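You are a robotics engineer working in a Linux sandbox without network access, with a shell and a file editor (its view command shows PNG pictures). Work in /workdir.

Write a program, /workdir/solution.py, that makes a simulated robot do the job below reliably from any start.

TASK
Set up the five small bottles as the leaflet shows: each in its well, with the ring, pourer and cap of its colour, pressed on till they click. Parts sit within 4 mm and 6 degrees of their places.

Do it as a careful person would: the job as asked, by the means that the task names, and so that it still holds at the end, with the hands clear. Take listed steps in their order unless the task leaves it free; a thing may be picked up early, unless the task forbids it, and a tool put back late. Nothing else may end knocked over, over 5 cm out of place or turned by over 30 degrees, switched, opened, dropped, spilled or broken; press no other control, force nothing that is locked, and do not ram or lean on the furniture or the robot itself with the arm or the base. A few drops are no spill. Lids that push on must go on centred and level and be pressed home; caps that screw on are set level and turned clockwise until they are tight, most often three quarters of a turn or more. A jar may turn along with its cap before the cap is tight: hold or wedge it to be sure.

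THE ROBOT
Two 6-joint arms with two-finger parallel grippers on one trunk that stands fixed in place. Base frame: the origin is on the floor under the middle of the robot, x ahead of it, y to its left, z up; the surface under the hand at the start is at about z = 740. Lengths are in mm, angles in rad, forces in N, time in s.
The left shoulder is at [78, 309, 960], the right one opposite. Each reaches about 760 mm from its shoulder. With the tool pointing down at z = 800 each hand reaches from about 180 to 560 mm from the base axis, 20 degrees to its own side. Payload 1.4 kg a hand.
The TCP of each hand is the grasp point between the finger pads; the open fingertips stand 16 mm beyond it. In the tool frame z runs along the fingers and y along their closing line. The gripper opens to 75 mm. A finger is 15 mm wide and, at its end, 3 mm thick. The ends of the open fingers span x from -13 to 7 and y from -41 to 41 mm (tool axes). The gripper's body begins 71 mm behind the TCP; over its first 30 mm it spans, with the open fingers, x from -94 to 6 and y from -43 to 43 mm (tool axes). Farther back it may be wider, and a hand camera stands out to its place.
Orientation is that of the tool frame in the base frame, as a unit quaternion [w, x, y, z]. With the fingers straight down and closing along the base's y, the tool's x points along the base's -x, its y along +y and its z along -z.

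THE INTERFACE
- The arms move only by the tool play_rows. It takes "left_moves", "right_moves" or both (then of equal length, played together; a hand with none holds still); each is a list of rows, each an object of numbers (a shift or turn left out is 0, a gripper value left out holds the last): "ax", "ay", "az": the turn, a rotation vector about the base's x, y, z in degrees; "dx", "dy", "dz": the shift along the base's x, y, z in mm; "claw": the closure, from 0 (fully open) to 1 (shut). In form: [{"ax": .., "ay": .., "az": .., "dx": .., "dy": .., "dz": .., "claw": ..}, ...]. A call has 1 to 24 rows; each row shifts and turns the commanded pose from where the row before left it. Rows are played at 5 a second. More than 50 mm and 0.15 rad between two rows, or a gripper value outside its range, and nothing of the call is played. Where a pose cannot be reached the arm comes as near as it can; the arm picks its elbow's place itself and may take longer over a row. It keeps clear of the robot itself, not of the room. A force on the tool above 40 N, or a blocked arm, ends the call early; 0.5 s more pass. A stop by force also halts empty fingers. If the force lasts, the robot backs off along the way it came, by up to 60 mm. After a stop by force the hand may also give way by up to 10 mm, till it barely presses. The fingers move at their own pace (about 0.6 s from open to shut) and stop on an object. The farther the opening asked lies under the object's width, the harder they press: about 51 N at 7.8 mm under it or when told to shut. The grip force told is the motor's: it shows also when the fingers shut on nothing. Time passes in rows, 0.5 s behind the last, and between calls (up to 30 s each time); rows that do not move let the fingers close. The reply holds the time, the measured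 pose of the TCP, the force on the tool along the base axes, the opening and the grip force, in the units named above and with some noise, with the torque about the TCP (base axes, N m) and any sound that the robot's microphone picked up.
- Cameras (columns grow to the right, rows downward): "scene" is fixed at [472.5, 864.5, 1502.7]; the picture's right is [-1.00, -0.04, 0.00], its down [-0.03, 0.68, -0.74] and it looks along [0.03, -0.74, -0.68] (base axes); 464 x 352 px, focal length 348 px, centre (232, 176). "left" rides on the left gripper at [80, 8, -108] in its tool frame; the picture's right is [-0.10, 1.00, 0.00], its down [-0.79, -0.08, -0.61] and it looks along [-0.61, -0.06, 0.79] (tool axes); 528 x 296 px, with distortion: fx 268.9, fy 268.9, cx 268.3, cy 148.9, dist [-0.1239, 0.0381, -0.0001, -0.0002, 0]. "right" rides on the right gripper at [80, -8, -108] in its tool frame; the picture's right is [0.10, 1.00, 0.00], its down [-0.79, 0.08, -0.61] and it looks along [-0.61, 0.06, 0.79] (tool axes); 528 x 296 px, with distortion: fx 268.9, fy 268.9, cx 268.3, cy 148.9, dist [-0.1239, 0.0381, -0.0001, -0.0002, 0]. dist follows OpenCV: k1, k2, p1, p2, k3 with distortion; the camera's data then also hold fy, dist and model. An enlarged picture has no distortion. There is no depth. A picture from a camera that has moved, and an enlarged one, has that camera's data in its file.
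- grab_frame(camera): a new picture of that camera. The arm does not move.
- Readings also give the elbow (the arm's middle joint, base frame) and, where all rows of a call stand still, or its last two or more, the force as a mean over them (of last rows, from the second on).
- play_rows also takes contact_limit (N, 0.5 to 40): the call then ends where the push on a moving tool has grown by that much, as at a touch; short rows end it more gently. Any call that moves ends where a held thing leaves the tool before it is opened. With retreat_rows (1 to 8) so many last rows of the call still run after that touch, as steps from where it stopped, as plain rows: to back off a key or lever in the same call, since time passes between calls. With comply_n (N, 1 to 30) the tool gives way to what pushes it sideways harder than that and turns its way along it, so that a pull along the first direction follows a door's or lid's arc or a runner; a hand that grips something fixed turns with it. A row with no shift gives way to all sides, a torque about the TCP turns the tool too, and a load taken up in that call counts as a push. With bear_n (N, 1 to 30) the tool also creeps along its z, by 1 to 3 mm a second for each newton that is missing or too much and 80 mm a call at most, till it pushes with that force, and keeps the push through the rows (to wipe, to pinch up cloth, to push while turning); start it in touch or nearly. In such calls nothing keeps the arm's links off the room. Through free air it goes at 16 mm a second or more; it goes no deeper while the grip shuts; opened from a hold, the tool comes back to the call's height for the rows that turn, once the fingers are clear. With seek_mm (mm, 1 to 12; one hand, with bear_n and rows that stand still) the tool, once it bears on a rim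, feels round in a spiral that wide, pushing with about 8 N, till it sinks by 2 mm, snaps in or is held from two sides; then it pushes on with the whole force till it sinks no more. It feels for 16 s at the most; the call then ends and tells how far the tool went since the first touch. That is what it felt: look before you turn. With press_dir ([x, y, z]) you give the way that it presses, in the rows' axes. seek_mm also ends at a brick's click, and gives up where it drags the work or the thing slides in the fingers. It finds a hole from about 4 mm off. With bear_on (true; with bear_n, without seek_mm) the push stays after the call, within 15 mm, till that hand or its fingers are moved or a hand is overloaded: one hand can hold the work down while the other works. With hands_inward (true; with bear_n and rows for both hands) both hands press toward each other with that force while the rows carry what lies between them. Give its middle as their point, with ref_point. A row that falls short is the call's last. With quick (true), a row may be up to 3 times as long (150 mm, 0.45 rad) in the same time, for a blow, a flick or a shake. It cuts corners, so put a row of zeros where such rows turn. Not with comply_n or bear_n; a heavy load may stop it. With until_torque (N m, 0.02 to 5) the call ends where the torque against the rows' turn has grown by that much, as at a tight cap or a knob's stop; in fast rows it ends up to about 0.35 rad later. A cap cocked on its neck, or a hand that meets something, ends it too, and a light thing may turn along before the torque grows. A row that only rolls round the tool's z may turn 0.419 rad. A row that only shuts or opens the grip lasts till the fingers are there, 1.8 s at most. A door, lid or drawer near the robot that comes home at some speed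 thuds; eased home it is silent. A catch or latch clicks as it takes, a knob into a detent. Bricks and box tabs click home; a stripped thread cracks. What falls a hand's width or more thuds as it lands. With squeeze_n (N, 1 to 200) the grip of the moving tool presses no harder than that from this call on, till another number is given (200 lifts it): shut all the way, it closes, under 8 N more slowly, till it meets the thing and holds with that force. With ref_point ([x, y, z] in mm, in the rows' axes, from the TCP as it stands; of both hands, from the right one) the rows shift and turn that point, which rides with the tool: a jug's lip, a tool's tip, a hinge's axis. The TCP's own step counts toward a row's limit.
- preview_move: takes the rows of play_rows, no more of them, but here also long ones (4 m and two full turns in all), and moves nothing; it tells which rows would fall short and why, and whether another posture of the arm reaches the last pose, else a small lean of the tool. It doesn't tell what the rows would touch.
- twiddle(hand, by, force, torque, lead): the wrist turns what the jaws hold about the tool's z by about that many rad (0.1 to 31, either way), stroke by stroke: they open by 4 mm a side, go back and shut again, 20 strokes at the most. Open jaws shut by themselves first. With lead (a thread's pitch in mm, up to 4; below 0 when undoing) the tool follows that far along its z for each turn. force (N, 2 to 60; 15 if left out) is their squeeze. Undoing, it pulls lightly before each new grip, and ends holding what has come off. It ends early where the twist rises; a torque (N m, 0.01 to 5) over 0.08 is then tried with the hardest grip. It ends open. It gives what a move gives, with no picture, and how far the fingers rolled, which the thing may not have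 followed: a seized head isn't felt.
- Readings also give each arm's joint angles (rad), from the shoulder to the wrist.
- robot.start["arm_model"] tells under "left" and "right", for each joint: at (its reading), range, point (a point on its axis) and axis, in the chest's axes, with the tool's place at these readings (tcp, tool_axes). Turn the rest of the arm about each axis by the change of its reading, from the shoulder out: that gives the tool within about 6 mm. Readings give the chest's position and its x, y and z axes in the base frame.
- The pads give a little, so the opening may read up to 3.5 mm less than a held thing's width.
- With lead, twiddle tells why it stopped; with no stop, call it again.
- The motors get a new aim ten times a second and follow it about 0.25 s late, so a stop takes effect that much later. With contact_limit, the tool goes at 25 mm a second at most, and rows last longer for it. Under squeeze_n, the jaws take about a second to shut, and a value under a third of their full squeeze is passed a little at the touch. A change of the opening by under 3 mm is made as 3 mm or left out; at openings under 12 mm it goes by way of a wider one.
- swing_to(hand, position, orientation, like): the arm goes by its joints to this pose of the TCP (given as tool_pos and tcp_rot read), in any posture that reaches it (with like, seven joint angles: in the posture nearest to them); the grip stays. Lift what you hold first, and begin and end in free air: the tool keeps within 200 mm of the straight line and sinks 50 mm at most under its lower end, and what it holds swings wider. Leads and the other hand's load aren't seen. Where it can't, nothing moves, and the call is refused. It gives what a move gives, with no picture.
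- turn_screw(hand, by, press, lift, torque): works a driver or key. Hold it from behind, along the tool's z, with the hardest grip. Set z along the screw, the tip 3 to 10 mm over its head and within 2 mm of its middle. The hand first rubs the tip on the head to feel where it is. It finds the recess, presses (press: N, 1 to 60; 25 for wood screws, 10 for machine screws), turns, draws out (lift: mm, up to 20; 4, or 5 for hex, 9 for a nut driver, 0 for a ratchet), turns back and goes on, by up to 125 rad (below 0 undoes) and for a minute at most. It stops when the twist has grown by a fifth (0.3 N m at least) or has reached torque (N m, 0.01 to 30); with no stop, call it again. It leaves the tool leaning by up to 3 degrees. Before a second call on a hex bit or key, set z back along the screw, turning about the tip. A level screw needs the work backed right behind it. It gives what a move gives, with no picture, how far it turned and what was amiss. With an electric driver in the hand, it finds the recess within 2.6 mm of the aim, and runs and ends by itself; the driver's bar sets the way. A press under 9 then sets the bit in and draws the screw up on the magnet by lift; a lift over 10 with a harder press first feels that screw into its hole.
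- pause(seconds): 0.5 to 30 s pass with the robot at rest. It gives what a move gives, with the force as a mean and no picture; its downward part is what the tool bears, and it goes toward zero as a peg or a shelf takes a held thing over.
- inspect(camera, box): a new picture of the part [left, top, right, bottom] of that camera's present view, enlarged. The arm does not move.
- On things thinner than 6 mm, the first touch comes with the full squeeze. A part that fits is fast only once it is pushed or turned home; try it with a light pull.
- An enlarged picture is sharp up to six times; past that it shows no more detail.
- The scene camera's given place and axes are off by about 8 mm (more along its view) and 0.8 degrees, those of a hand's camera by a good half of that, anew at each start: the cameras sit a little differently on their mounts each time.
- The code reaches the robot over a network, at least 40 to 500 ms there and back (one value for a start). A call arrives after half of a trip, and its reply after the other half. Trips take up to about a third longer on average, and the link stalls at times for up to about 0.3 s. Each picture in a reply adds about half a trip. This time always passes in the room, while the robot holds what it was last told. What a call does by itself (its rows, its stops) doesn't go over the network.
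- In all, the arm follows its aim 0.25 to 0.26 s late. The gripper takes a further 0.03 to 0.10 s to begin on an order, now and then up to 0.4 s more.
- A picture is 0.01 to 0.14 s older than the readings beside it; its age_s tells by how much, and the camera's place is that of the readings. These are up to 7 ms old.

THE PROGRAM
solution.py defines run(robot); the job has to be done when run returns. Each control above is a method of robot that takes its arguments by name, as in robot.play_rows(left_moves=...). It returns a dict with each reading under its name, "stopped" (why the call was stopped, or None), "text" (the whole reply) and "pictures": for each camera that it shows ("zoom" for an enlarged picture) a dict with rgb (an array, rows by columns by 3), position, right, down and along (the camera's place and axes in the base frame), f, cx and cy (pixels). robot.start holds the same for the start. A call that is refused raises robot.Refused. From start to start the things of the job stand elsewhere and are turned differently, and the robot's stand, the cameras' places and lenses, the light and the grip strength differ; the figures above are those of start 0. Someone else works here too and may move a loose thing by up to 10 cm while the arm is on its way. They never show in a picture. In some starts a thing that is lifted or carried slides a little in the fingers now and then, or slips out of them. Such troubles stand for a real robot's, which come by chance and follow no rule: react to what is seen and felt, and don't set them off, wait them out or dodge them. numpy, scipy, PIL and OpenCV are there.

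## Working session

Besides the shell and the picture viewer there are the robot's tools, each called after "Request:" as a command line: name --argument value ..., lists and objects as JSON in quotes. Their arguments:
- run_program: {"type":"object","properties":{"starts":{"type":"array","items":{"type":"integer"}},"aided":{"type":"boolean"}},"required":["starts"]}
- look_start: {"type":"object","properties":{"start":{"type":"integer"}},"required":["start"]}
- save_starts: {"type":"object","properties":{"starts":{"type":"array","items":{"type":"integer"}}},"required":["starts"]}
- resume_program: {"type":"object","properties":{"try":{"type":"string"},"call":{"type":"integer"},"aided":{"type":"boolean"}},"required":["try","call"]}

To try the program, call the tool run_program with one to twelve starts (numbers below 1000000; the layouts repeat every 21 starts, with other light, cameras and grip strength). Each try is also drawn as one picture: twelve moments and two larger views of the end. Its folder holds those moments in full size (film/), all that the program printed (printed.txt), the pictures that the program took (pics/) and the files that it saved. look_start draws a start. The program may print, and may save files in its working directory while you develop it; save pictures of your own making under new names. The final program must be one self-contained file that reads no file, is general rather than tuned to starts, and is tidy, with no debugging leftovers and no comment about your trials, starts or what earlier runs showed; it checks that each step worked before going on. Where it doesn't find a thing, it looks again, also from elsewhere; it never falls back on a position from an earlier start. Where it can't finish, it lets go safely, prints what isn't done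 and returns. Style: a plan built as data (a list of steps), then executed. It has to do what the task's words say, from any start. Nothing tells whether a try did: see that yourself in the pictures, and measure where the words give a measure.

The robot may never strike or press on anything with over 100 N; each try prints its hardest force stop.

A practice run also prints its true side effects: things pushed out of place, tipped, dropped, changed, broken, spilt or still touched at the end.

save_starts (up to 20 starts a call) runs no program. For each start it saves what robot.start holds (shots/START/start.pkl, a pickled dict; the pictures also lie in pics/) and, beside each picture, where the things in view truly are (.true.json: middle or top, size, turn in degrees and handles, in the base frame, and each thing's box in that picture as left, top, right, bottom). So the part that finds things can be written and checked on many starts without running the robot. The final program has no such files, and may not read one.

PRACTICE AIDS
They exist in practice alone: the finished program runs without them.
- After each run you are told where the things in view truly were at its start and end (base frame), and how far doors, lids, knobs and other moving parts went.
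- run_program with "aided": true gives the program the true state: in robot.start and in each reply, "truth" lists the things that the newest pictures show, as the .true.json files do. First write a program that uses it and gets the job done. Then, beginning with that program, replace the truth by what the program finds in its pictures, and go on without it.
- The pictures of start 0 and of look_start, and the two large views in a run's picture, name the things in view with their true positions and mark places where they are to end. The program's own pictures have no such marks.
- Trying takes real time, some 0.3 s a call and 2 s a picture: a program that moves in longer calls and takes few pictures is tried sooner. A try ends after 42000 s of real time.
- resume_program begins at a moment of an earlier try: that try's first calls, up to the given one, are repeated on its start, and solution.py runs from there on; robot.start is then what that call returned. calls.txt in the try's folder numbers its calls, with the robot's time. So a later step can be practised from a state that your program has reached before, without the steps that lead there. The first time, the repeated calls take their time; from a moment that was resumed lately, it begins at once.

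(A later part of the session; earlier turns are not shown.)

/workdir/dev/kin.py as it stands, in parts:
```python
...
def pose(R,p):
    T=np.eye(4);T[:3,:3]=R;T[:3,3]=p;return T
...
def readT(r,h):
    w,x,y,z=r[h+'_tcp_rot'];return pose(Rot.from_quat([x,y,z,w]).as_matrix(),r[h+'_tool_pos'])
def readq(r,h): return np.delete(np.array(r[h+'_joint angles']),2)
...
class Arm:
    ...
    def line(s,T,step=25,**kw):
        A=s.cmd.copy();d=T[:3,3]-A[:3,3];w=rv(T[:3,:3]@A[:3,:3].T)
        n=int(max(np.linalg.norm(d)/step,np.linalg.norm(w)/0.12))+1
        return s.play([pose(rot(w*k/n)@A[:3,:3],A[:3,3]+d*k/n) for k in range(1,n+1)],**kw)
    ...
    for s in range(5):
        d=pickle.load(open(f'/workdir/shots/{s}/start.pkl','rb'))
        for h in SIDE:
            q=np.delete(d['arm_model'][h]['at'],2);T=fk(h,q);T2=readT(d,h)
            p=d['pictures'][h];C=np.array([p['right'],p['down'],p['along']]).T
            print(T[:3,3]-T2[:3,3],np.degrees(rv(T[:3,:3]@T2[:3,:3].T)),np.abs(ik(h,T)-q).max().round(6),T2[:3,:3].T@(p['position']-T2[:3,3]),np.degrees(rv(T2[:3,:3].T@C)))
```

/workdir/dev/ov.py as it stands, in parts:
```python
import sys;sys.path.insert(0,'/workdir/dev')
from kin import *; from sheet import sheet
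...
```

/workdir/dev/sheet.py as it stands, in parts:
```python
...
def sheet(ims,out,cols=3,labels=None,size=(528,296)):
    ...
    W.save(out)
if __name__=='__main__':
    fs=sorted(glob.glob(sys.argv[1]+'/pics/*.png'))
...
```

Request:
run_program --starts '[0]' --aided true

```text
start 0: the program ran to its end; ended at 58 s after 62 calls; force stops 0; side effects: none; picture: runs/008_start0/film.png
truly, at the start (base frame, mm): small vodka bottle middle [493.0, -267.0, 817.0], turned 54.0 degrees; orange neck ring middle [729.0, 266.0, 748.0], turned 53.0 degrees; small schnapps bottle middle [478.0, 210.0, 817.0], turned 88.0 degrees; red neck ring middle [790.0, 394.0, 748.0], turned -34.0 degrees; small puree bottle middle [563.0, -225.0, 817.0], turned 180.0 degrees; purple neck ring middle [382.0, 52.0, 748.0], turned -104.0 degrees; small cordial bottle middle [584.0, 357.0, 817.0], turned 92.0 degrees; green neck ring middle [443.0, 374.0, 748.0], turned -179.0 degrees; small syrup bottle middle [551.0, 459.0, 817.0], turned -14.0 degrees; blue neck ring middle [436.0, 114.0, 748.0], turned -150.0 degrees; orange pourer middle [269.0, -133.0, 752.0], turned 102.0 degrees; orange dust cap middle [728.0, 338.0, 749.0], turned 66.0 degrees; red pourer middle [337.0, -302.0, 753.0], turned 111.0 degrees; red dust cap middle [490.0, 65.0, 749.0], turned 176.0 degrees; purple pourer middle [499.0, -152.0, 753.0], turned -172.0 degrees; purple dust cap middle [452.0, 491.0, 749.0], turned 74.0 degrees
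truly, at the end (base frame, mm): small vodka bottle middle [493.0, -267.0, 817.0], turned 53.0 degrees; orange neck ring middle [729.0, 266.0, 748.0], turned 53.0 degrees; small schnapps bottle middle [478.0, 210.0, 817.0], turned 88.0 degrees; red neck ring middle [790.0, 394.0, 748.0], turned -34.0 degrees; small puree bottle middle [563.0, -225.0, 817.0], turned 180.0 degrees; purple neck ring middle [382.0, 52.0, 748.0], turned -104.0 degrees; small cordial bottle middle [584.0, 357.0, 817.0], turned 92.0 degrees; green neck ring middle [443.0, 374.0, 748.0], turned -179.0 degrees; small syrup bottle middle [629.0, 511.0, 763.0], turned -58.0 degrees; blue neck ring middle [436.0, 114.0, 748.0], turned -150.0 degrees; orange pourer middle [269.0, -133.0, 752.0], turned 102.0 degrees; orange dust cap middle [728.0, 338.0, 749.0], turned 66.0 degrees; red pourer middle [337.0, -302.0, 753.0], turned 111.0 degrees; red dust cap middle [490.0, 65.0, 749.0], turned 176.0 degrees; purple pourer middle [499.0, -152.0, 753.0], turned -172.0 degrees; purple dust cap middle [452.0, 491.0, 749.0], turned 74.0 degrees
```

```bash
cd /workdir; python3 -c "
import sys;sys.path.insert(0,'dev')
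from kin import *;from sheet import sheet
log=pickle.load(open('runs/008_start0/log.pkl','rb'))
es=[(i,e) for i,e in enumerate(log) if e['box'] or e['tag']=='rack']
sheet([e['pic']['rgb'] for i,e in es],'pics/sheet.png',4,[str(i)+e['tag'] for i,e in es])
"
```

```text
(no output)
```

View /workdir/pics/sheet.png

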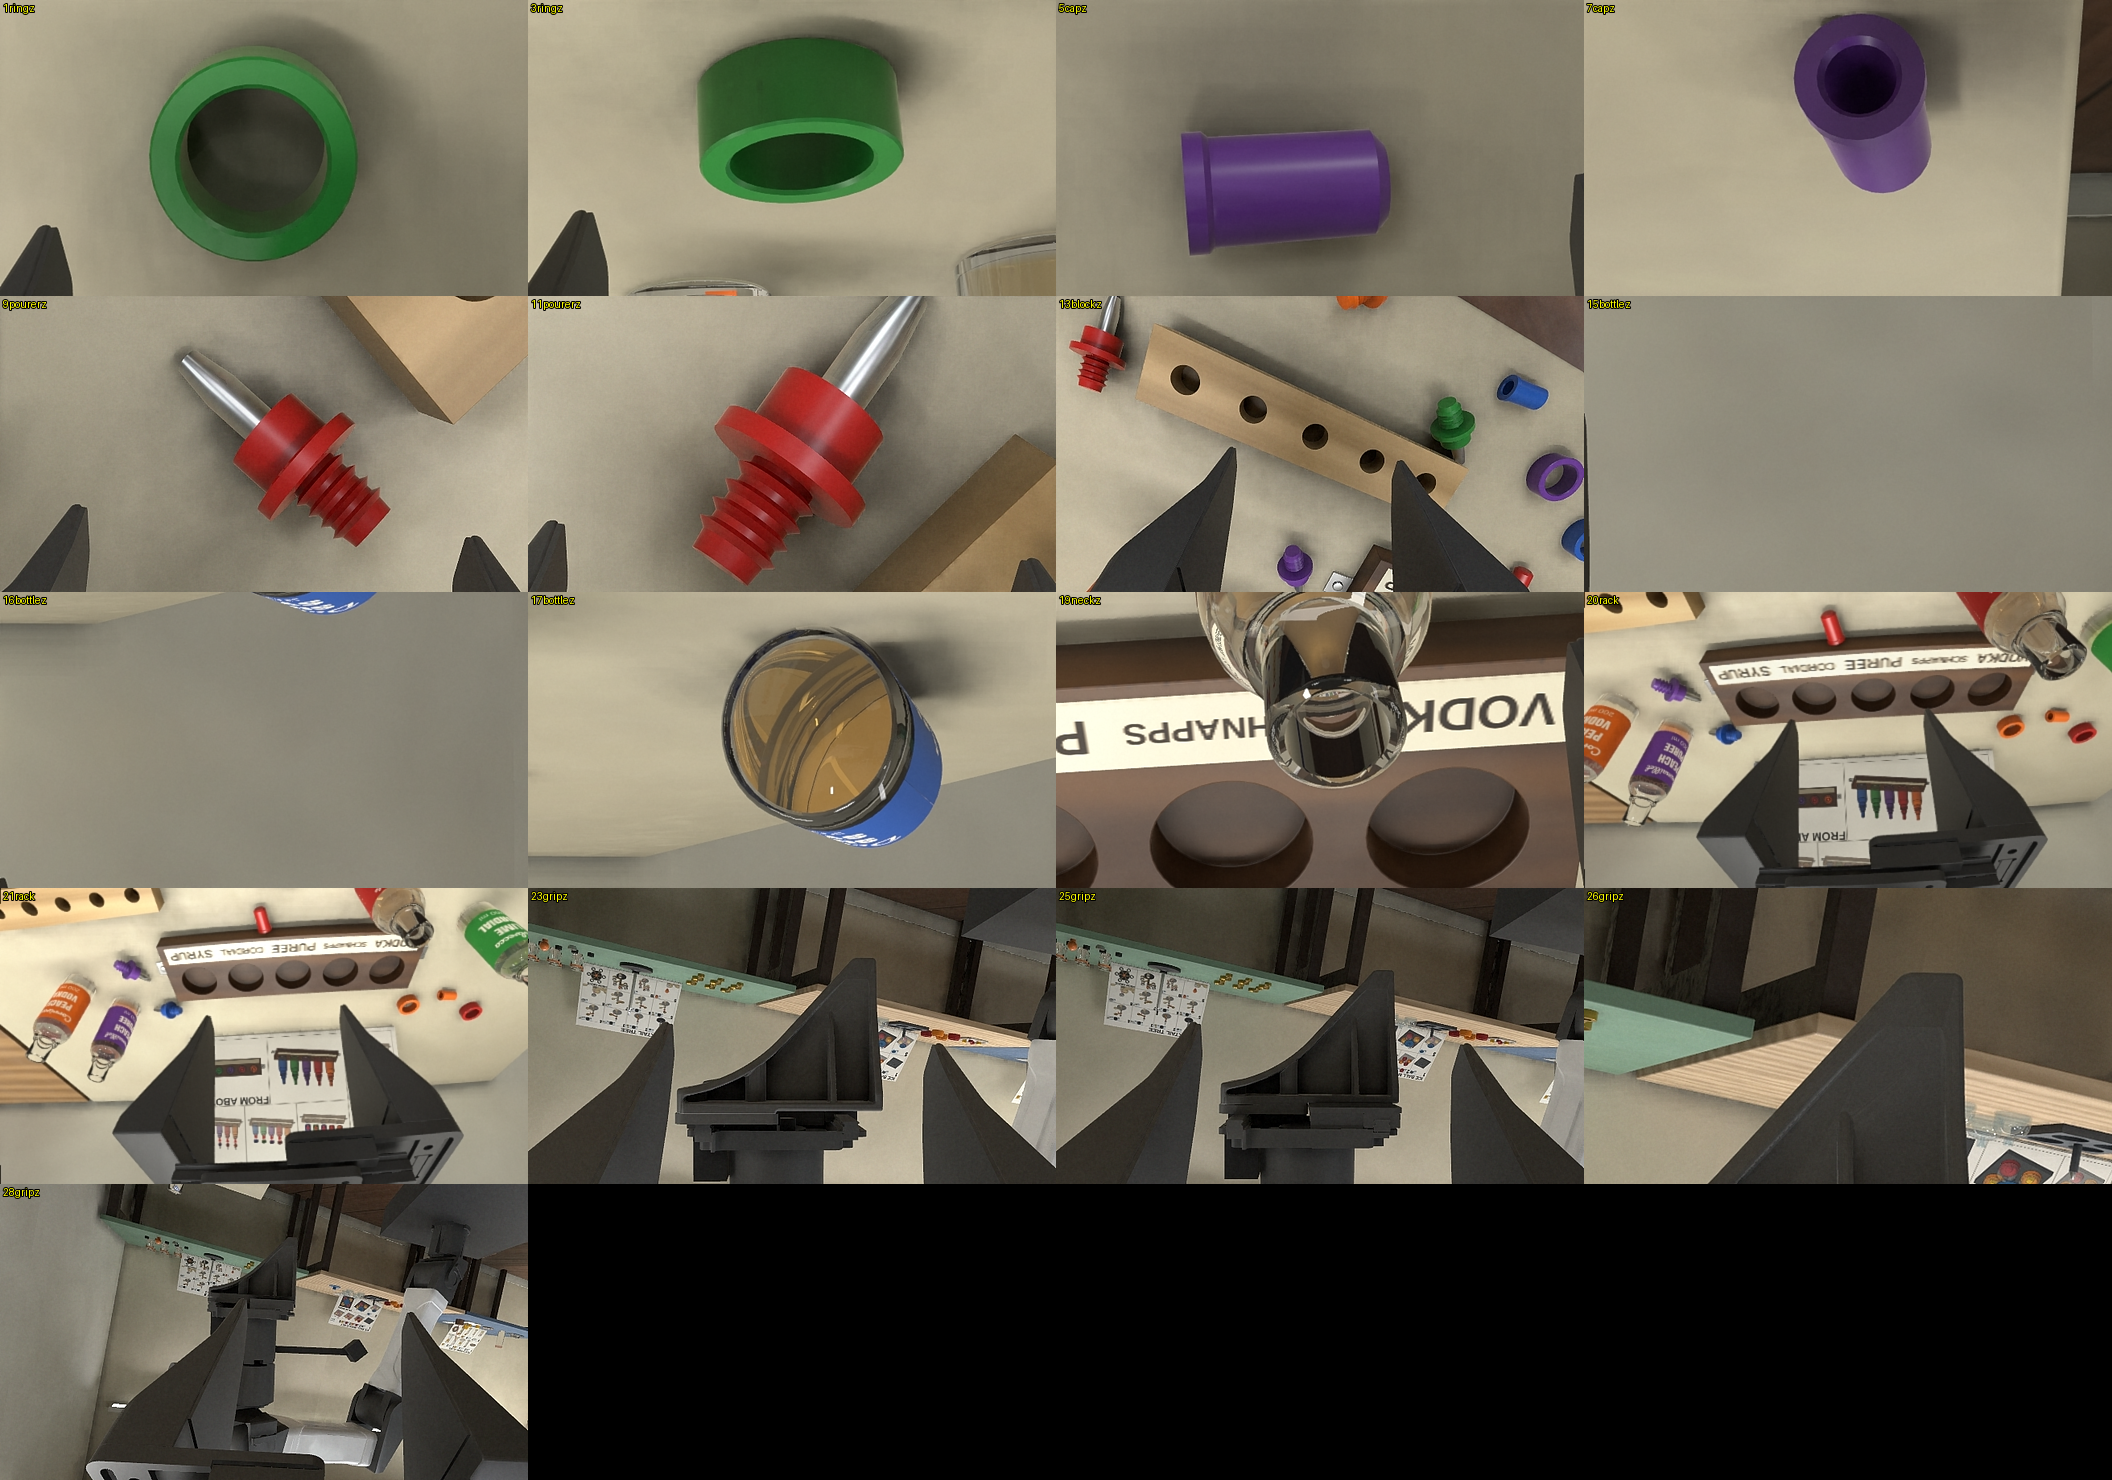

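```bash
cd /workdir
cat > dev/col.py <<'EOF'
import sys;sys.path.insert(0,'/workdir/dev')
from kin import *
import cv2
H=np.zeros((400,720))
for s in range(20):
    d=pickle.load(open(f'shots/{s}/start.pkl','rb'))
    for c in ['left','right']:
        im=d['pictures'][c]['rgb'].astype(np.float32)/255
        hsv=cv2.cvtColor(cv2.GaussianBlur(im,(0,0),0.8),cv2.COLOR_RGB2HSV).reshape(-1,3)
        hsv=hsv[hsv[:,2]>0.15]
        np.add.at(H,((399-hsv[:,1]*399).astype(int),(((hsv[:,0]+60)%360)*2).astype(int)%720),1)
    print(s,[np.median(d['pictures'][c]['rgb'][(d['pictures'][c]['rgb'].min(2)>110)],axis=0) for c in ['left','right','scene']])
H=cv2.GaussianBlur(H,(0,0),1.2)
im=cv2.applyColorMap(np.clip(np.log1p(H*3)*40,0,255).astype(np.uint8),cv2.COLORMAP_TURBO)
im=cv2.resize(im,None,fx=2,fy=1.5)
for h in range(-60,300,20): cv2.putText(im,str(h%360),((h+60)*4,595),0,0.4,(255,255,255));cv2.line(im,((h+60)*4,0),((h+60)*4,600),(90,90,90))
for s in range(1,10): cv2.line(im,(0,60*s),(1440,60*s),(90,90,90));cv2.putText(im,str(10-s),(0,60*s),0,0.4,(255,255,255))
cv2.imwrite('pics/sheet.png',im)
EOF
python3 dev/col.py
```

```text
0 [array([190., 181., 155.]), array([183., 172., 148.]), array([171., 163., 146.])]
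1 [array([229., 222., 187.]), array([195., 181., 149.]), array([187., 175., 149.])]
2 [array([202., 189., 163.]), array([167., 157., 136.]), array([147., 142., 126.])]
3 [array([180., 164., 139.]), array([177., 165., 142.]), array([146., 141., 125.])]
4 [array([190., 164., 132.]), array([196., 183., 153.]), array([172., 161., 141.])]
5 [array([218., 204., 172.]), array([195., 180., 151.]), array([205., 189., 160.])]
6 [array([155., 145., 123.]), array([174., 164., 141.]), array([161., 155., 136.])]
7 [array([203., 198., 174.]), array([195., 189., 166.]), array([177., 171., 149.])]
8 [array([206., 196., 173.]), array([183., 170., 149.]), array([195., 187., 173.])]
9 [array([223., 204., 168.]), array([178., 182., 162.]), array([205., 192., 164.])]
10 [array([194., 179., 153.]), array([199., 171., 138.]), array([179., 168., 145.])]
11 [array([204., 182., 150.]), array([191., 179., 149.]), array([186., 177., 153.])]
12 [array([218., 200., 166.]), array([216., 206., 184.]), array([200., 195., 169.])]
13 [array([199., 188., 158.]), array([200., 171., 136.]), array([170., 155., 131.])]
14 [array([180., 162., 130.]), array([188., 170., 131.]), array([157., 147., 124.])]
15 [array([171., 157., 132.]), array([160., 151., 127.]), array([168., 156., 135.])]
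16 [array([228., 196., 150.]), array([170., 161., 131.]), array([171., 156., 128.])]
17 [array([177., 165., 145.]), array([207., 186., 161.]), array([163., 156., 142.])]
18 [array([207., 189., 158.]), array([200., 185., 155.]), array([180., 166., 145.])]
19 [array([185., 169., 138.]), array([221., 199., 165.]), array([174., 162., 136.])]
```

View /workdir/pics/sheet.png

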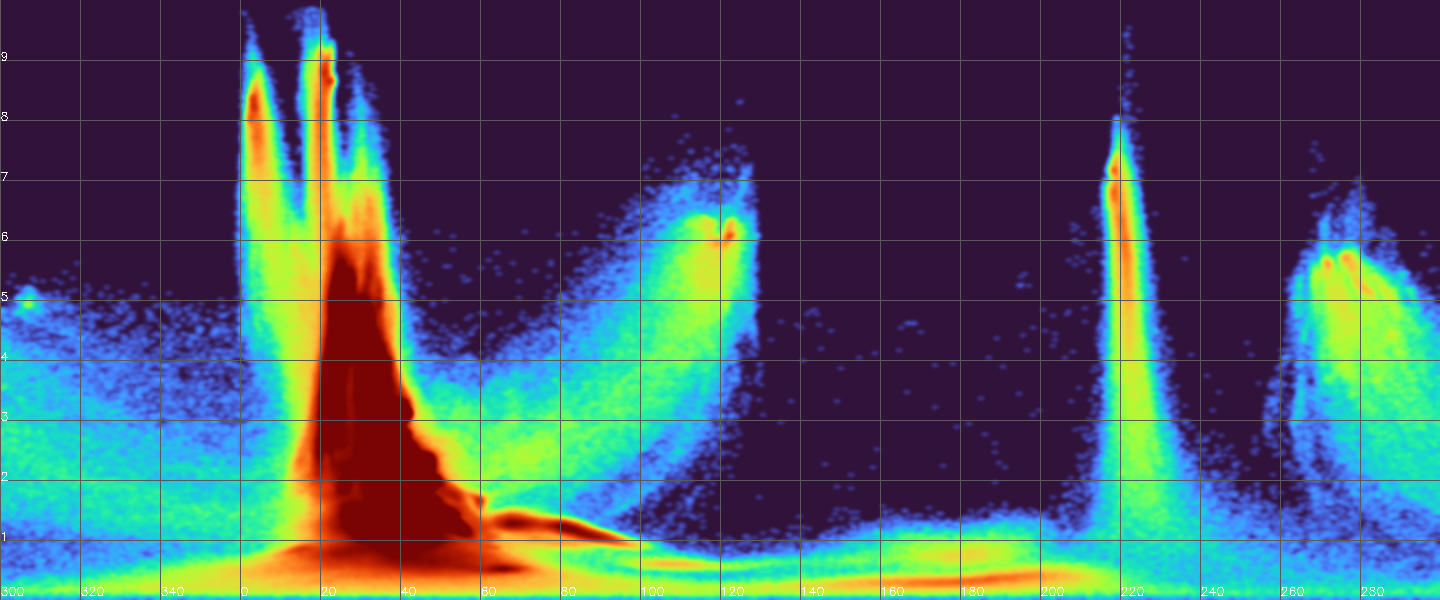

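```bash
cd /workdir; cat > dev/vis.py <<'EOF'
import numpy as np, cv2
from scipy import ndimage
from scipy.optimize import least_squares
from kin import *
COLOURS=['orange','red','purple','green','blue']
class View:
    def __init__(s,p):
        s.p=p;s.rgb=np.asarray(p['rgb']);s.f=p['f'];s.c=np.array([p['cx'],p['cy']])
        d=p.get('dist');s.k=(0,0) if d is None else (d[0],d[1])
        U,_,V=np.linalg.svd(np.array([p['right'],p['down'],p['along']]).T)
        s.T=pose(U@V,p['position'])
        s.img=cv2.GaussianBlur(s.rgb.astype(np.float32),(0,0),0.7)
        s.hsv=cv2.cvtColor(s.img/255,cv2.COLOR_RGB2HSV)
    def rays(s,uv):
        d=(np.asarray(uv,float)+0.5-s.c)/s.f;x=d.copy()
        for _ in range(8):
            r2=(x*x).sum(-1,keepdims=True);x=d/(1+s.k[0]*r2+s.k[1]*r2*r2)
        return x
    def px(s,x):
        r2=(x*x).sum(-1,keepdims=True);return x*(1+s.k[0]*r2+s.k[1]*r2*r2)*s.f+s.c-0.5
    def proj(s,X,T=None):
        T=s.T if T is None else T
        c=(np.asarray(X,float)-T[:3,3])@T[:3,:3];return s.px(c[...,:2]/c[...,2:])
    def blobs(s,colour,amin=12):
        h,sat,v=np.moveaxis(s.hsv,2,0)
        mid,wide,narrow,lo,hi={'red':(2,10,7,.45,.66),'orange':(20,7.5,5,.6,.74),'green':(118,40,22,.27,.45),'blue':(220,18,10,.28,.52),'purple':(280,36,18,.22,.42)}[colour]
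        dh=np.abs((h-mid+180)%360-180)
        weak=(dh<wide)&(sat>lo)&(v>.1);strong=(dh<narrow)&(sat>hi)&(v>(.3 if colour=='orange' else .18))
        lab,n=ndimage.label(weak,np.ones((3,3)))
        cnt=np.bincount(lab[strong],minlength=n+1);area=np.bincount(lab.ravel(),minlength=n+1)
        return [lab==i for i in range(1,n+1) if area[i]>=amin and cnt[i]>=max(3,0.1*area[i])]
    def outline(s,mask,n=160):
        cs,_=cv2.findContours(mask.astype(np.uint8),cv2.RETR_EXTERNAL,cv2.CHAIN_APPROX_NONE)
        P=[];N=[]
        for c in cs:
            c=ndimage.gaussian_filter1d(c[:,0].astype(float),1.5,axis=0,mode='wrap')
            t=np.roll(c,-2,0)-np.roll(c,2,0);t/=np.linalg.norm(t,axis=1,keepdims=True)+1e-9
            P.append(c);N.append(np.c_[-t[:,1],t[:,0]])
        P=np.vstack(P);N=np.vstack(N);H,W=mask.shape
        k=(P[:,0]>3)&(P[:,1]>3)&(P[:,0]<W-4)&(P[:,1]<H-4);P=P[k];N=N[k]
        if len(P)<8: return np.zeros((0,2)),np.zeros((0,3))
        k=np.unique(np.linspace(0,len(P)-1,n).astype(int));P=P[k];N=N[k]
        t=np.arange(-3,4.01,0.5);S=(P[:,None]+N[:,None]*t[:,None]).astype(np.float32)
        C=cv2.remap(s.img,S[...,0],S[...,1],cv2.INTER_LINEAR,borderMode=cv2.BORDER_REPLICATE)
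        g=np.linalg.norm(C[:,2:]-C[:,:-2],axis=2)**2;tt=t[1:-1]
        g=g*np.exp(-((tt-0.5)/3)**2);g=np.maximum(g-0.5*g.max(1,keepdims=True),0)+1e-9
        off=(g*tt).sum(1)/g.sum(1)
        return P+N*off[:,None],C[:,-1]
ANG=np.linspace(0,2*np.pi,96,endpoint=False);DIRS=np.c_[np.cos(ANG),np.sin(ANG)]
def ellipses(prof,c,a):
    C=c+np.outer(prof[:,0],a)
    D=prof[:,1,None,None]**2*(np.eye(3)-np.outer(a,a))-C[:,:,None]*C[:,None,:]
    m=D[:,:2,2]/D[:,2,2,None];S=-D[:,:2,:2]/D[:,2,2,None,None]+m[:,:,None]*m[:,None,:]
    return m,S
def support(m,S,N): return m@N.T+np.sqrt(np.maximum(np.einsum('kij,ni,nj->kn',S,N,N),0))
def hull_dist(prof,c,a,x):
    m,S=ellipses(prof,c,a);h=support(m,S,DIRS);N=[DIRS]
    for i in range(len(prof)-1):
        d=h[i]-h[i+1];e=np.roll(d,-1);k=np.flatnonzero(d*e<0)
        t=ANG[k]+ANG[1]*d[k]/(d[k]-e[k]);N.append(np.c_[np.cos(t),np.sin(t)])
    N=np.vstack(N)
    return (x@N.T-support(m,S,N).max(0)).max(1)
def sdf(model,c,a,x): return np.min([hull_dist(p,c,a,x) for p in model],0)
def circle_pts(prof,c,a,n=40):
    u=np.cross(a,[0.3,0.5,0.81]);u/=np.linalg.norm(u);v=np.cross(a,u);t=np.linspace(0,2*np.pi,n)
    return c+prof[:,0,None,None]*a+prof[:,1,None,None]*(np.cos(t)[:,None]*u+np.sin(t)[:,None]*v)
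def draw(im,view,model,c,a,col=(255,255,0),k=1):
    for p in model:
        X=circle_pts(p,c,a);uv=(view.px(X[...,:2]/X[...,2:])+0.5)*k-0.5
        cv2.polylines(im,list((uv*16).astype(np.int32)),True,col,1,cv2.LINE_AA,4)
def unit(v): return v/np.linalg.norm(v)
def tilt_axis(a,w):
    u=unit(np.cross(a,[0.31,0.53,0.79]));return unit(a+w[0]*u+w[1]*np.cross(a,u))
EOF
cat > dev/prof.py <<'EOF'
import sys;sys.path.insert(0,'/workdir/dev')
from vis import *; from sheet import sheet
log=pickle.load(open('runs/008_start0/log.pkl','rb'));log5=pickle.load(open('runs/005_start0/log.pkl','rb'))
A=np.array
def ring(p): return [A([[-8,18-p[1]],[-8+p[1],18],[8-p[1],18],[8,18-p[1]]])*[p[0]/16,1]]
def cap(p): return [A([[-15.5,p[0]],[-15.5+p[1],p[0]],[-15.5+p[1]+1,p[2]]]),A([[-14,p[2]],[15.5-p[4],p[3]],[15.5,p[5]]])]
def pourer(p): return [A([[-p[0],p[1]],[-p[0]+4,p[2]],[0,p[2]]]),A([[0,15.5],[p[3],15.5]]),A([[p[3],p[4]],[p[3]+p[5],p[6]]])]
jobs=[('ring',ring,[16,.5],'green',[443,374,748],[0,0,1],[log[1],log[3],log5[1]]),
('cap',cap,[9.5,3.5,8.5,8.5,2,6],'purple',[452,491,749],[.28,.96,0],[log[5],log[7],log5[3]]),
('pourer',pourer,[18,6.5,7.5,4,10.5,12,10.5],'red',[345,-304,757],[-.92,.2,-.3],[log[9],log[11],log5[5],log5[7]])]
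ims=[]
for name,mk,p0,col,X,a,es in jobs:
    V=[View(e['pic']) for e in es];D=[]
    for v in V:
        m=max(v.blobs(col),key=np.sum);P,_=v.outline(m,300)
        D.append((P,v.rays(P),(A(X)-v.T[:3,3])@v.T[:3,:3],unit(A(a,float)@v.T[:3,:3])))
    def res(z):
        p=z[5*len(V):];r=[(p-p0)*0.2]
        for i,(P,x,c,ax) in enumerate(D):
            w=z[5*i:5*i+5];r.append(sdf(mk(p),c+w[:3],tilt_axis(ax,w[3:]/20),x)*c[2]);r.append(w*0.01)
        return np.concatenate(r)
    z=np.r_[np.zeros(5*len(V)),p0]
    for fs in (3,.5,.1): z=least_squares(res,z,loss='cauchy',f_scale=fs,max_nfev=40).x
    print(name,z[5*len(V):])
    for i,(P,x,c,ax) in enumerate(D):
        w=z[5*i:5*i+5];v=V[i];im=v.rgb.copy();aa=tilt_axis(ax,w[3:]/20)
        draw(im,v,mk(z[5*len(V):]),c+w[:3],aa)
        for u in P: im[int(round(u[1])),int(round(u[0]))]=255
        ims.append(im);print(v.T[:3,:3]@(c+w[:3])+v.T[:3,3],v.T[:3,:3]@aa,(c+w[:3]))
sheet(ims,'pics/sheet.png',4)
EOF
time python3 dev/prof.py
```

```text
ring [15.31  0.39]
[442.22 371.91 754.19] [0.05 0.03 1.  ] [ -3.22 -27.36 178.62]
[445.73 375.37 741.53] [0.05 0.01 1.  ] [ -1.63 -29.46 178.68]
[444.2  374.78 747.7 ] [0.05 0.02 1.  ] [ -3.22 -33.4  174.85]
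cap [8.66 0.   9.13 3.71 4.66 7.61]
[456.52 483.68 743.02] [ 0.29  0.95 -0.1 ] [  3.98 -19.69 183.58]
[449.78 493.66 742.06] [ 0.29  0.95 -0.08] [-13.93 -43.13 174.22]
[459.82 493.08 737.73] [ 0.26  0.96 -0.04] [ 13.51 -23.05 191.38]
pourer [20.09  6.07  6.73  2.61 10.73 12.09 10.84]
[ 349.13 -301.96  747.69] [-0.95  0.23 -0.23] [ 11.28 -35.68 186.69]
[ 340.93 -301.64  754.74] [-0.93  0.21 -0.29] [  2.14 -32.88 166.8 ]
[ 349.26 -302.63  744.44] [-0.93  0.23 -0.29] [ -2.08 -24.36 190.21]
[ 352.93 -308.35  743.9 ] [-0.93  0.22 -0.28] [ 16.72 -18.85 188.47]
real	0m6.828s
user	0m11.846s
sys	0m0.156s
```

View /workdir/pics/sheet.png

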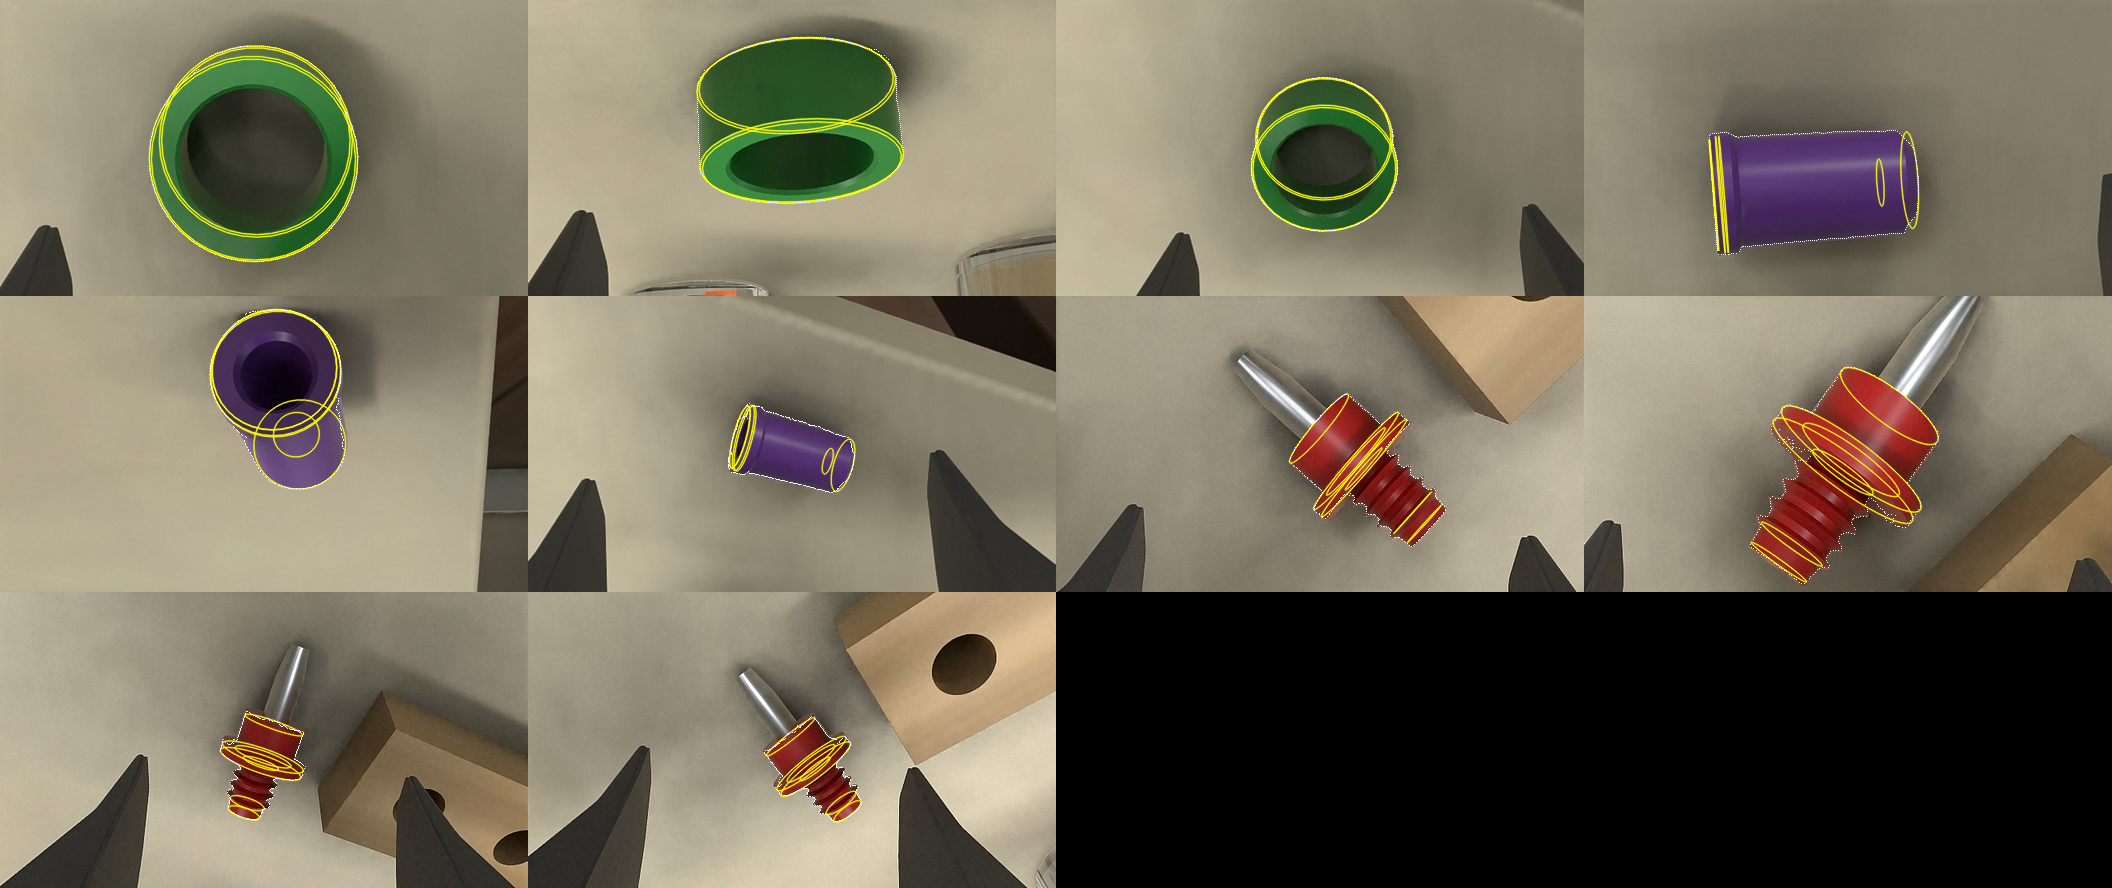

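```bash
cd /workdir; cat > dev/unw.py <<'EOF'
import sys;sys.path.insert(0,'/workdir/dev')
from vis import *
def unwarp(v,c,a,z0,z1,r,k=14,grid=5):
    u=unit(np.cross(a,c));zz,rr=np.meshgrid(np.arange(z0,z1,1/k),np.arange(-r,r,1/k))
    X=c+zz[...,None]*a+rr[...,None]*u;uv=v.px(X[...,:2]/X[...,2:]).astype(np.float32)
    im=cv2.remap(v.rgb,uv[...,0],uv[...,1],cv2.INTER_CUBIC)
    for z in range(int(z0),int(z1)):
        if z%grid==0: im[::3,int((z-z0)*k)]=(255,255,0);cv2.putText(im,str(z),(int((z-z0)*k),12),0,.4,(255,255,0))
    for z in range(-r,r):
        if z%grid==0: im[int((z+r)*k),::3]=(255,255,0);cv2.putText(im,str(z),(0,int((z+r)*k)),0,.4,(255,255,0))
    print('view angle',np.degrees(np.arccos(a@unit(c))))
    return im
if __name__=='__main__':
    log=pickle.load(open('runs/008_start0/log.pkl','rb'))
    v=View(log[9]['pic']);a=unit(np.array([-.95,.23,-.23])@v.T[:3,:3]);i1=unwarp(v,np.array([11.28,-35.68,186.69]),a,-25,50,18)
    v=View(log[5]['pic']);a=unit(np.array([.29,.95,-.1])@v.T[:3,:3]);i2=unwarp(v,np.array([3.98,-19.69,183.58]),a,-25,50,12)
    cv2.imwrite('pics/sheet.png',np.vstack([i1,i2])[...,::-1])
EOF
python3 dev/unw.py
```

```text
view angle 85.53603236703412
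view angle 84.57536083305655
```

View /workdir/pics/sheet.png

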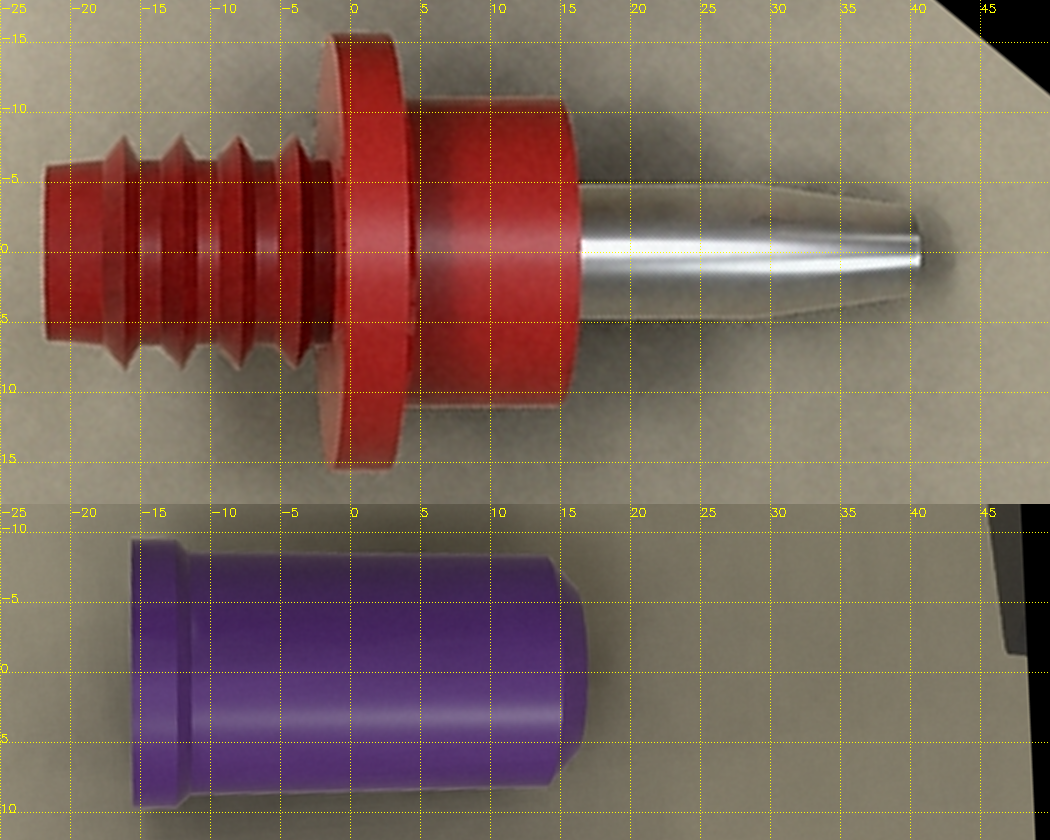

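```bash
cd /workdir; python3 - <<'EOF'
s=open('dev/vis.py').read()
i=s.index('ANG=');j=s.index('def circle_pts')
s=s[:i]+'''ANG=np.linspace(0,2*np.pi,72,endpoint=False);DIRS=np.c_[np.cos(ANG),np.sin(ANG)]
MODEL={'ring':np.array([[[0,18.8],[15.5,18.8],[16,18.3]]]),
 'cap':np.array([[[0,9.3],[3,9.3],[4,8.4]],[[0,8.45],[29,8.0],[31,5.]]]),
 'pourer':np.array([[[-20,6.1],[-16,6.5],[2,6.5]],[[0,15.3],[2,15.3],[4,15.3]],[[2,10.8],[8,10.8],[16,10.8]]]+[[[z-1.4,6.5],[z,8.2],[z+1.4,6.5]] for z in(-14.5,-10.55,-6.6,-2.65)]),
 'label':np.array([[[20,25.],[50,25],[80,25]]])}
def sdf(model,c,a,x):
    C=c+model[...,:1]*a
    D=model[...,1,None,None]**2*(np.eye(3)-np.outer(a,a))-C[...,:,None]*C[...,None,:]
    D=D/D[...,2:,2:];m=D[...,:2,2];S=m[...,:,None]*m[...,None,:]-D[...,:2,:2]
    def sup(t):
        cs,sn=np.cos(t)[:,None],np.sin(t)[:,None]
        return m[...,:1]*cs+m[...,1:]*sn+np.sqrt(np.maximum(S[...,0,:1]*cs*cs+2*S[...,0,1:]*cs*sn+S[...,1,1:]*sn*sn,0))
    t=np.tile(ANG,(len(model),1));h=sup(t)
    d=h[:,:-1]-h[:,1:];e=np.roll(d,-1,2);cross=ANG+ANG[1]*np.clip(d/(d-e+1e-15),0,1)
    up=np.take_along_axis(cross,((d<0)&(e>=0)).argmax(2)[...,None],2)[...,0];dn=np.take_along_axis(cross,((d>=0)&(e<0)).argmax(2)[...,None],2)[...,0]
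    t=np.c_[t,up,dn];h=sup(t).max(1)
    return (np.stack([np.cos(t),np.sin(t),-h],2)@np.c_[x,np.ones(len(x))].T).max(1).min(0)
def gn(fun,z,scales,steps,prior,iters=4):
    z=np.array(z,float);z0=z.copy()
    for sc in scales:
        for _ in range(iters):
            r=fun(z);J=np.stack([(fun(z+np.eye(len(z))[i]*steps[i])-r)/steps[i] for i in range(len(z))],1)
            w=1/(1+(r/sc)**2)**2/sc**2*min(1,40/len(r));H=J.T@(J*w[:,None]);P=np.diag(1/np.array(prior,float)**2)
            d=-np.linalg.solve(H+P,J.T@(w*r)+P@(z-z0));z+=d
            if np.abs(J@d).max()<0.1*sc: break
    return z,H,fun(z)
'''+s[j:]
open('dev/vis.py','w').write(s)
EOF
cat > dev/pnp.py <<'EOF'
import os;os.environ['OMP_NUM_THREADS']='1';os.environ['OPENBLAS_NUM_THREADS']='1'
import sys;sys.path.insert(0,'/workdir/dev')
from vis import *; from sheet import sheet
import json
st=int(sys.argv[1])
log=[e for e in pickle.load(open(f'runs/007_start{st}/log.pkl','rb'))]
tr=[t for t in json.load(open(f'shots/{st}/pics/000_scene.true.json'))['things'] if 'bottle' not in t['name']]
MID={'ring':8,'cap':15.5,'pourer':10.5};ELEV={'ring':90,'cap':-2,'pourer':-18.2}
def axis(k,az): e=np.radians(ELEV[k]);return np.array([np.cos(e)*np.cos(az),np.cos(e)*np.sin(az),np.sin(e)])
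obs=[]
for n,e in enumerate(log):
    if e['tag']!='cal': continue
    v=View(e['pic']);B={c:v.blobs(c) for c in COLOURS};cand=[]
    for j,t in enumerate(tr):
        c,k=t['name'].split()[0],t['name'].split()[-1];X=(np.array(t['centre'])-v.T[:3,3])@v.T[:3,:3]
        if X[2]<100 or np.abs(X[:2]/X[2]).max()>1.3: continue
        u=v.proj(t['centre'])
        for b in B[c]:
            m=np.array(ndimage.center_of_mass(b))[::-1]
            ar=ndimage.binary_fill_holes(b).sum()*(X[2]/v.f)**2
            if np.linalg.norm(m-u)<40 and 200<ar<2200 and not(b[:2].any() or b[-2:].any() or b[:,:2].any() or b[:,-2:].any()): cand.append((j,k,b,m-u,m,X))
    if not cand: continue
    off=np.array([c[3] for c in cand]);best=off[np.argmax([(np.linalg.norm(off-o,axis=1)<10).sum() for o in off])]
    for j,k,b,o,m,X in cand:
        if np.linalg.norm(o-best)>16: continue
        P,_=v.outline(b,60);x=v.rays(P)
        if len(x)<20: continue
        c0=np.r_[v.rays(m),1]*X[2];res=[]
        for az in (np.arange(16)*np.pi/8 if k!='ring' else [0]):
            a=axis(k,az)@v.T[:3,:3];r=sdf(MODEL[k],c0-a*(MID[k] if k!='pourer' else 2),a,x)*v.f;res.append((np.mean(np.minimum(r*r,16)),az))
        out=[]
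        for _,az in sorted(res)[:3]:
            def fun(z):
                a=axis(k,z[3])@v.T[:3,:3];return sdf(MODEL[k],np.r_[z[:2],1]*z[2]-a*MID[k],a,x)*v.f
            a=axis(k,az)@v.T[:3,:3];c1=c0+(a*8 if k=='pourer' else 0)
            z,H,r=gn(fun,[*(c1[:2]/c1[2]),c1[2],az],[3,1,.5],[1e-4,1e-4,.1,.003],[.1,.1,15,.5]);out.append((np.mean(np.abs(r)<.6),z,H))
        q,z,H=max(out,key=lambda o:o[0])
        if q>0.7: obs.append((n,j,k,z,q,x))
pickle.dump(obs,open(f'dev/obs{st}.pkl','wb'))
print(len(obs))
EOF
(time python3 dev/pnp.py 0; python3 dev/pnp.py 5) & python3 dev/pnp.py 1; wait
cat > dev/ba.py <<'EOF'
import sys;sys.path.insert(0,'/workdir/dev')
from vis import *
import json
def load(st):
    log=pickle.load(open(f'runs/007_start{st}/log.pkl','rb'));obs=pickle.load(open(f'dev/obs{st}.pkl','rb'))
    tr=[t for t in json.load(open(f'shots/{st}/pics/000_scene.true.json'))['things'] if 'bottle' not in t['name']]
    return log,obs,np.array([t['centre'] for t in tr]),tr
if __name__=='__main__':
  for st in [0]:
    log,obs,X,tr=load(st)
    for n in sorted({o[0] for o in obs}):
        O=[o for o in obs if o[0]==n];e=log[n];h=e['h']
        if len(O)<5: continue
        Tc=View(e['pic']).T;Tt=readT(e['r'],h)
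        def fun(z):
            M=pose(rot(z[3:]/300),z[:3]);T=Tt@M@np.linalg.inv(Tt)@Tc;r=[]
            for o in O:
                c=(X[o[1]]-T[:3,3])@T[:3,:3];r+=list((c[:2]/c[2]-o[3][:2])*c[2]/.6)+[(c[2]-o[3][2])/c[2]/.02]
            return np.array(r)
        s=least_squares(fun,np.zeros(6),loss='soft_l1');z=s.x;r=s.fun.reshape(-1,3)
        print(n,h[0],len(O),'q',readq(e['r'],h),'dp',Tt[:3,:3]@z[:3],'rot w',np.degrees(Tt[:3,:3]@z[3:]/300),'rms %.2f rng %.1f%%'%(np.sqrt((r[:,:2]**2).mean())*.6,np.median(r[:,2])*2))
EOF
python3 dev/ba.py
```

```text
190
196
211
5 l 5 q [ 0.25  0.17  1.52  1.42  1.58 -0.22] dp [-9.72 -1.05  6.25] rot w [ 0.18 -3.47  0.47] rms 0.45 rng -0.5%
17 l 5 q [-0.45 -0.24  2.37  0.24  1.23 -1.18] dp [-12.56   1.68   0.42] rot w [ 0.43 -2.52  0.87] rms 1.16 rng -2.7%
19 l 6 q [-0.63  0.26  1.47  1.39  1.23 -0.84] dp [-11.54   7.55   4.24] rot w [ 1.9  -1.17  0.36] rms 0.40 rng -3.2%
24 l 5 q [-0.39 -0.25  2.28  0.31  1.34 -1.17] dp [-14.71   6.72   5.93] rot w [ 0.48 -2.11  1.11] rms 0.21 rng -1.4%
31 r 6 q [0.88 0.1  1.71 0.87 1.72 0.71] dp [-10.56   2.42   7.8 ] rot w [ 0.19 -2.82  3.67] rms 0.78 rng 0.1%
32 r 7 q [ 0.41  0.29  1.5   0.79  1.32 -0.74] dp [-1.78 -0.94 12.8 ] rot w [-0.46 -4.48  3.73] rms 0.56 rng -1.1%
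33 r 5 q [ 0.86 -0.05  1.89  0.56  1.96  0.09] dp [-7.91 -0.54 14.36] rot w [-1.52 -2.62  3.5 ] rms 0.53 rng -1.0%
40 r 5 q [ 0.3  -0.17  2.06  0.68  1.29 -0.47] dp [-2.43 -1.7   9.75] rot w [-0.54 -4.56  3.79] rms 0.31 rng -1.9%
44 r 6 q [ 0.49 -0.29  2.    0.73  1.38 -1.43] dp [-2.13  1.14 14.86] rot w [-0.03 -4.16  3.38] rms 0.47 rng -1.1%
54 r 5 q [ 0.8  -0.26  2.17  0.65  2.09  0.3 ] dp [-10.73   3.33   8.7 ] rot w [-1.21 -2.03  3.34] rms 0.48 rng 0.5%
60 r 5 q [-0.07 -0.4   1.95  1.09  1.27 -0.75] dp [-3.29 -5.29 10.76] rot w [-1.6  -4.34  3.86] rms 0.11 rng -1.1%
real	0m9.495s
user	0m9.198s
sys	0m0.159s
```

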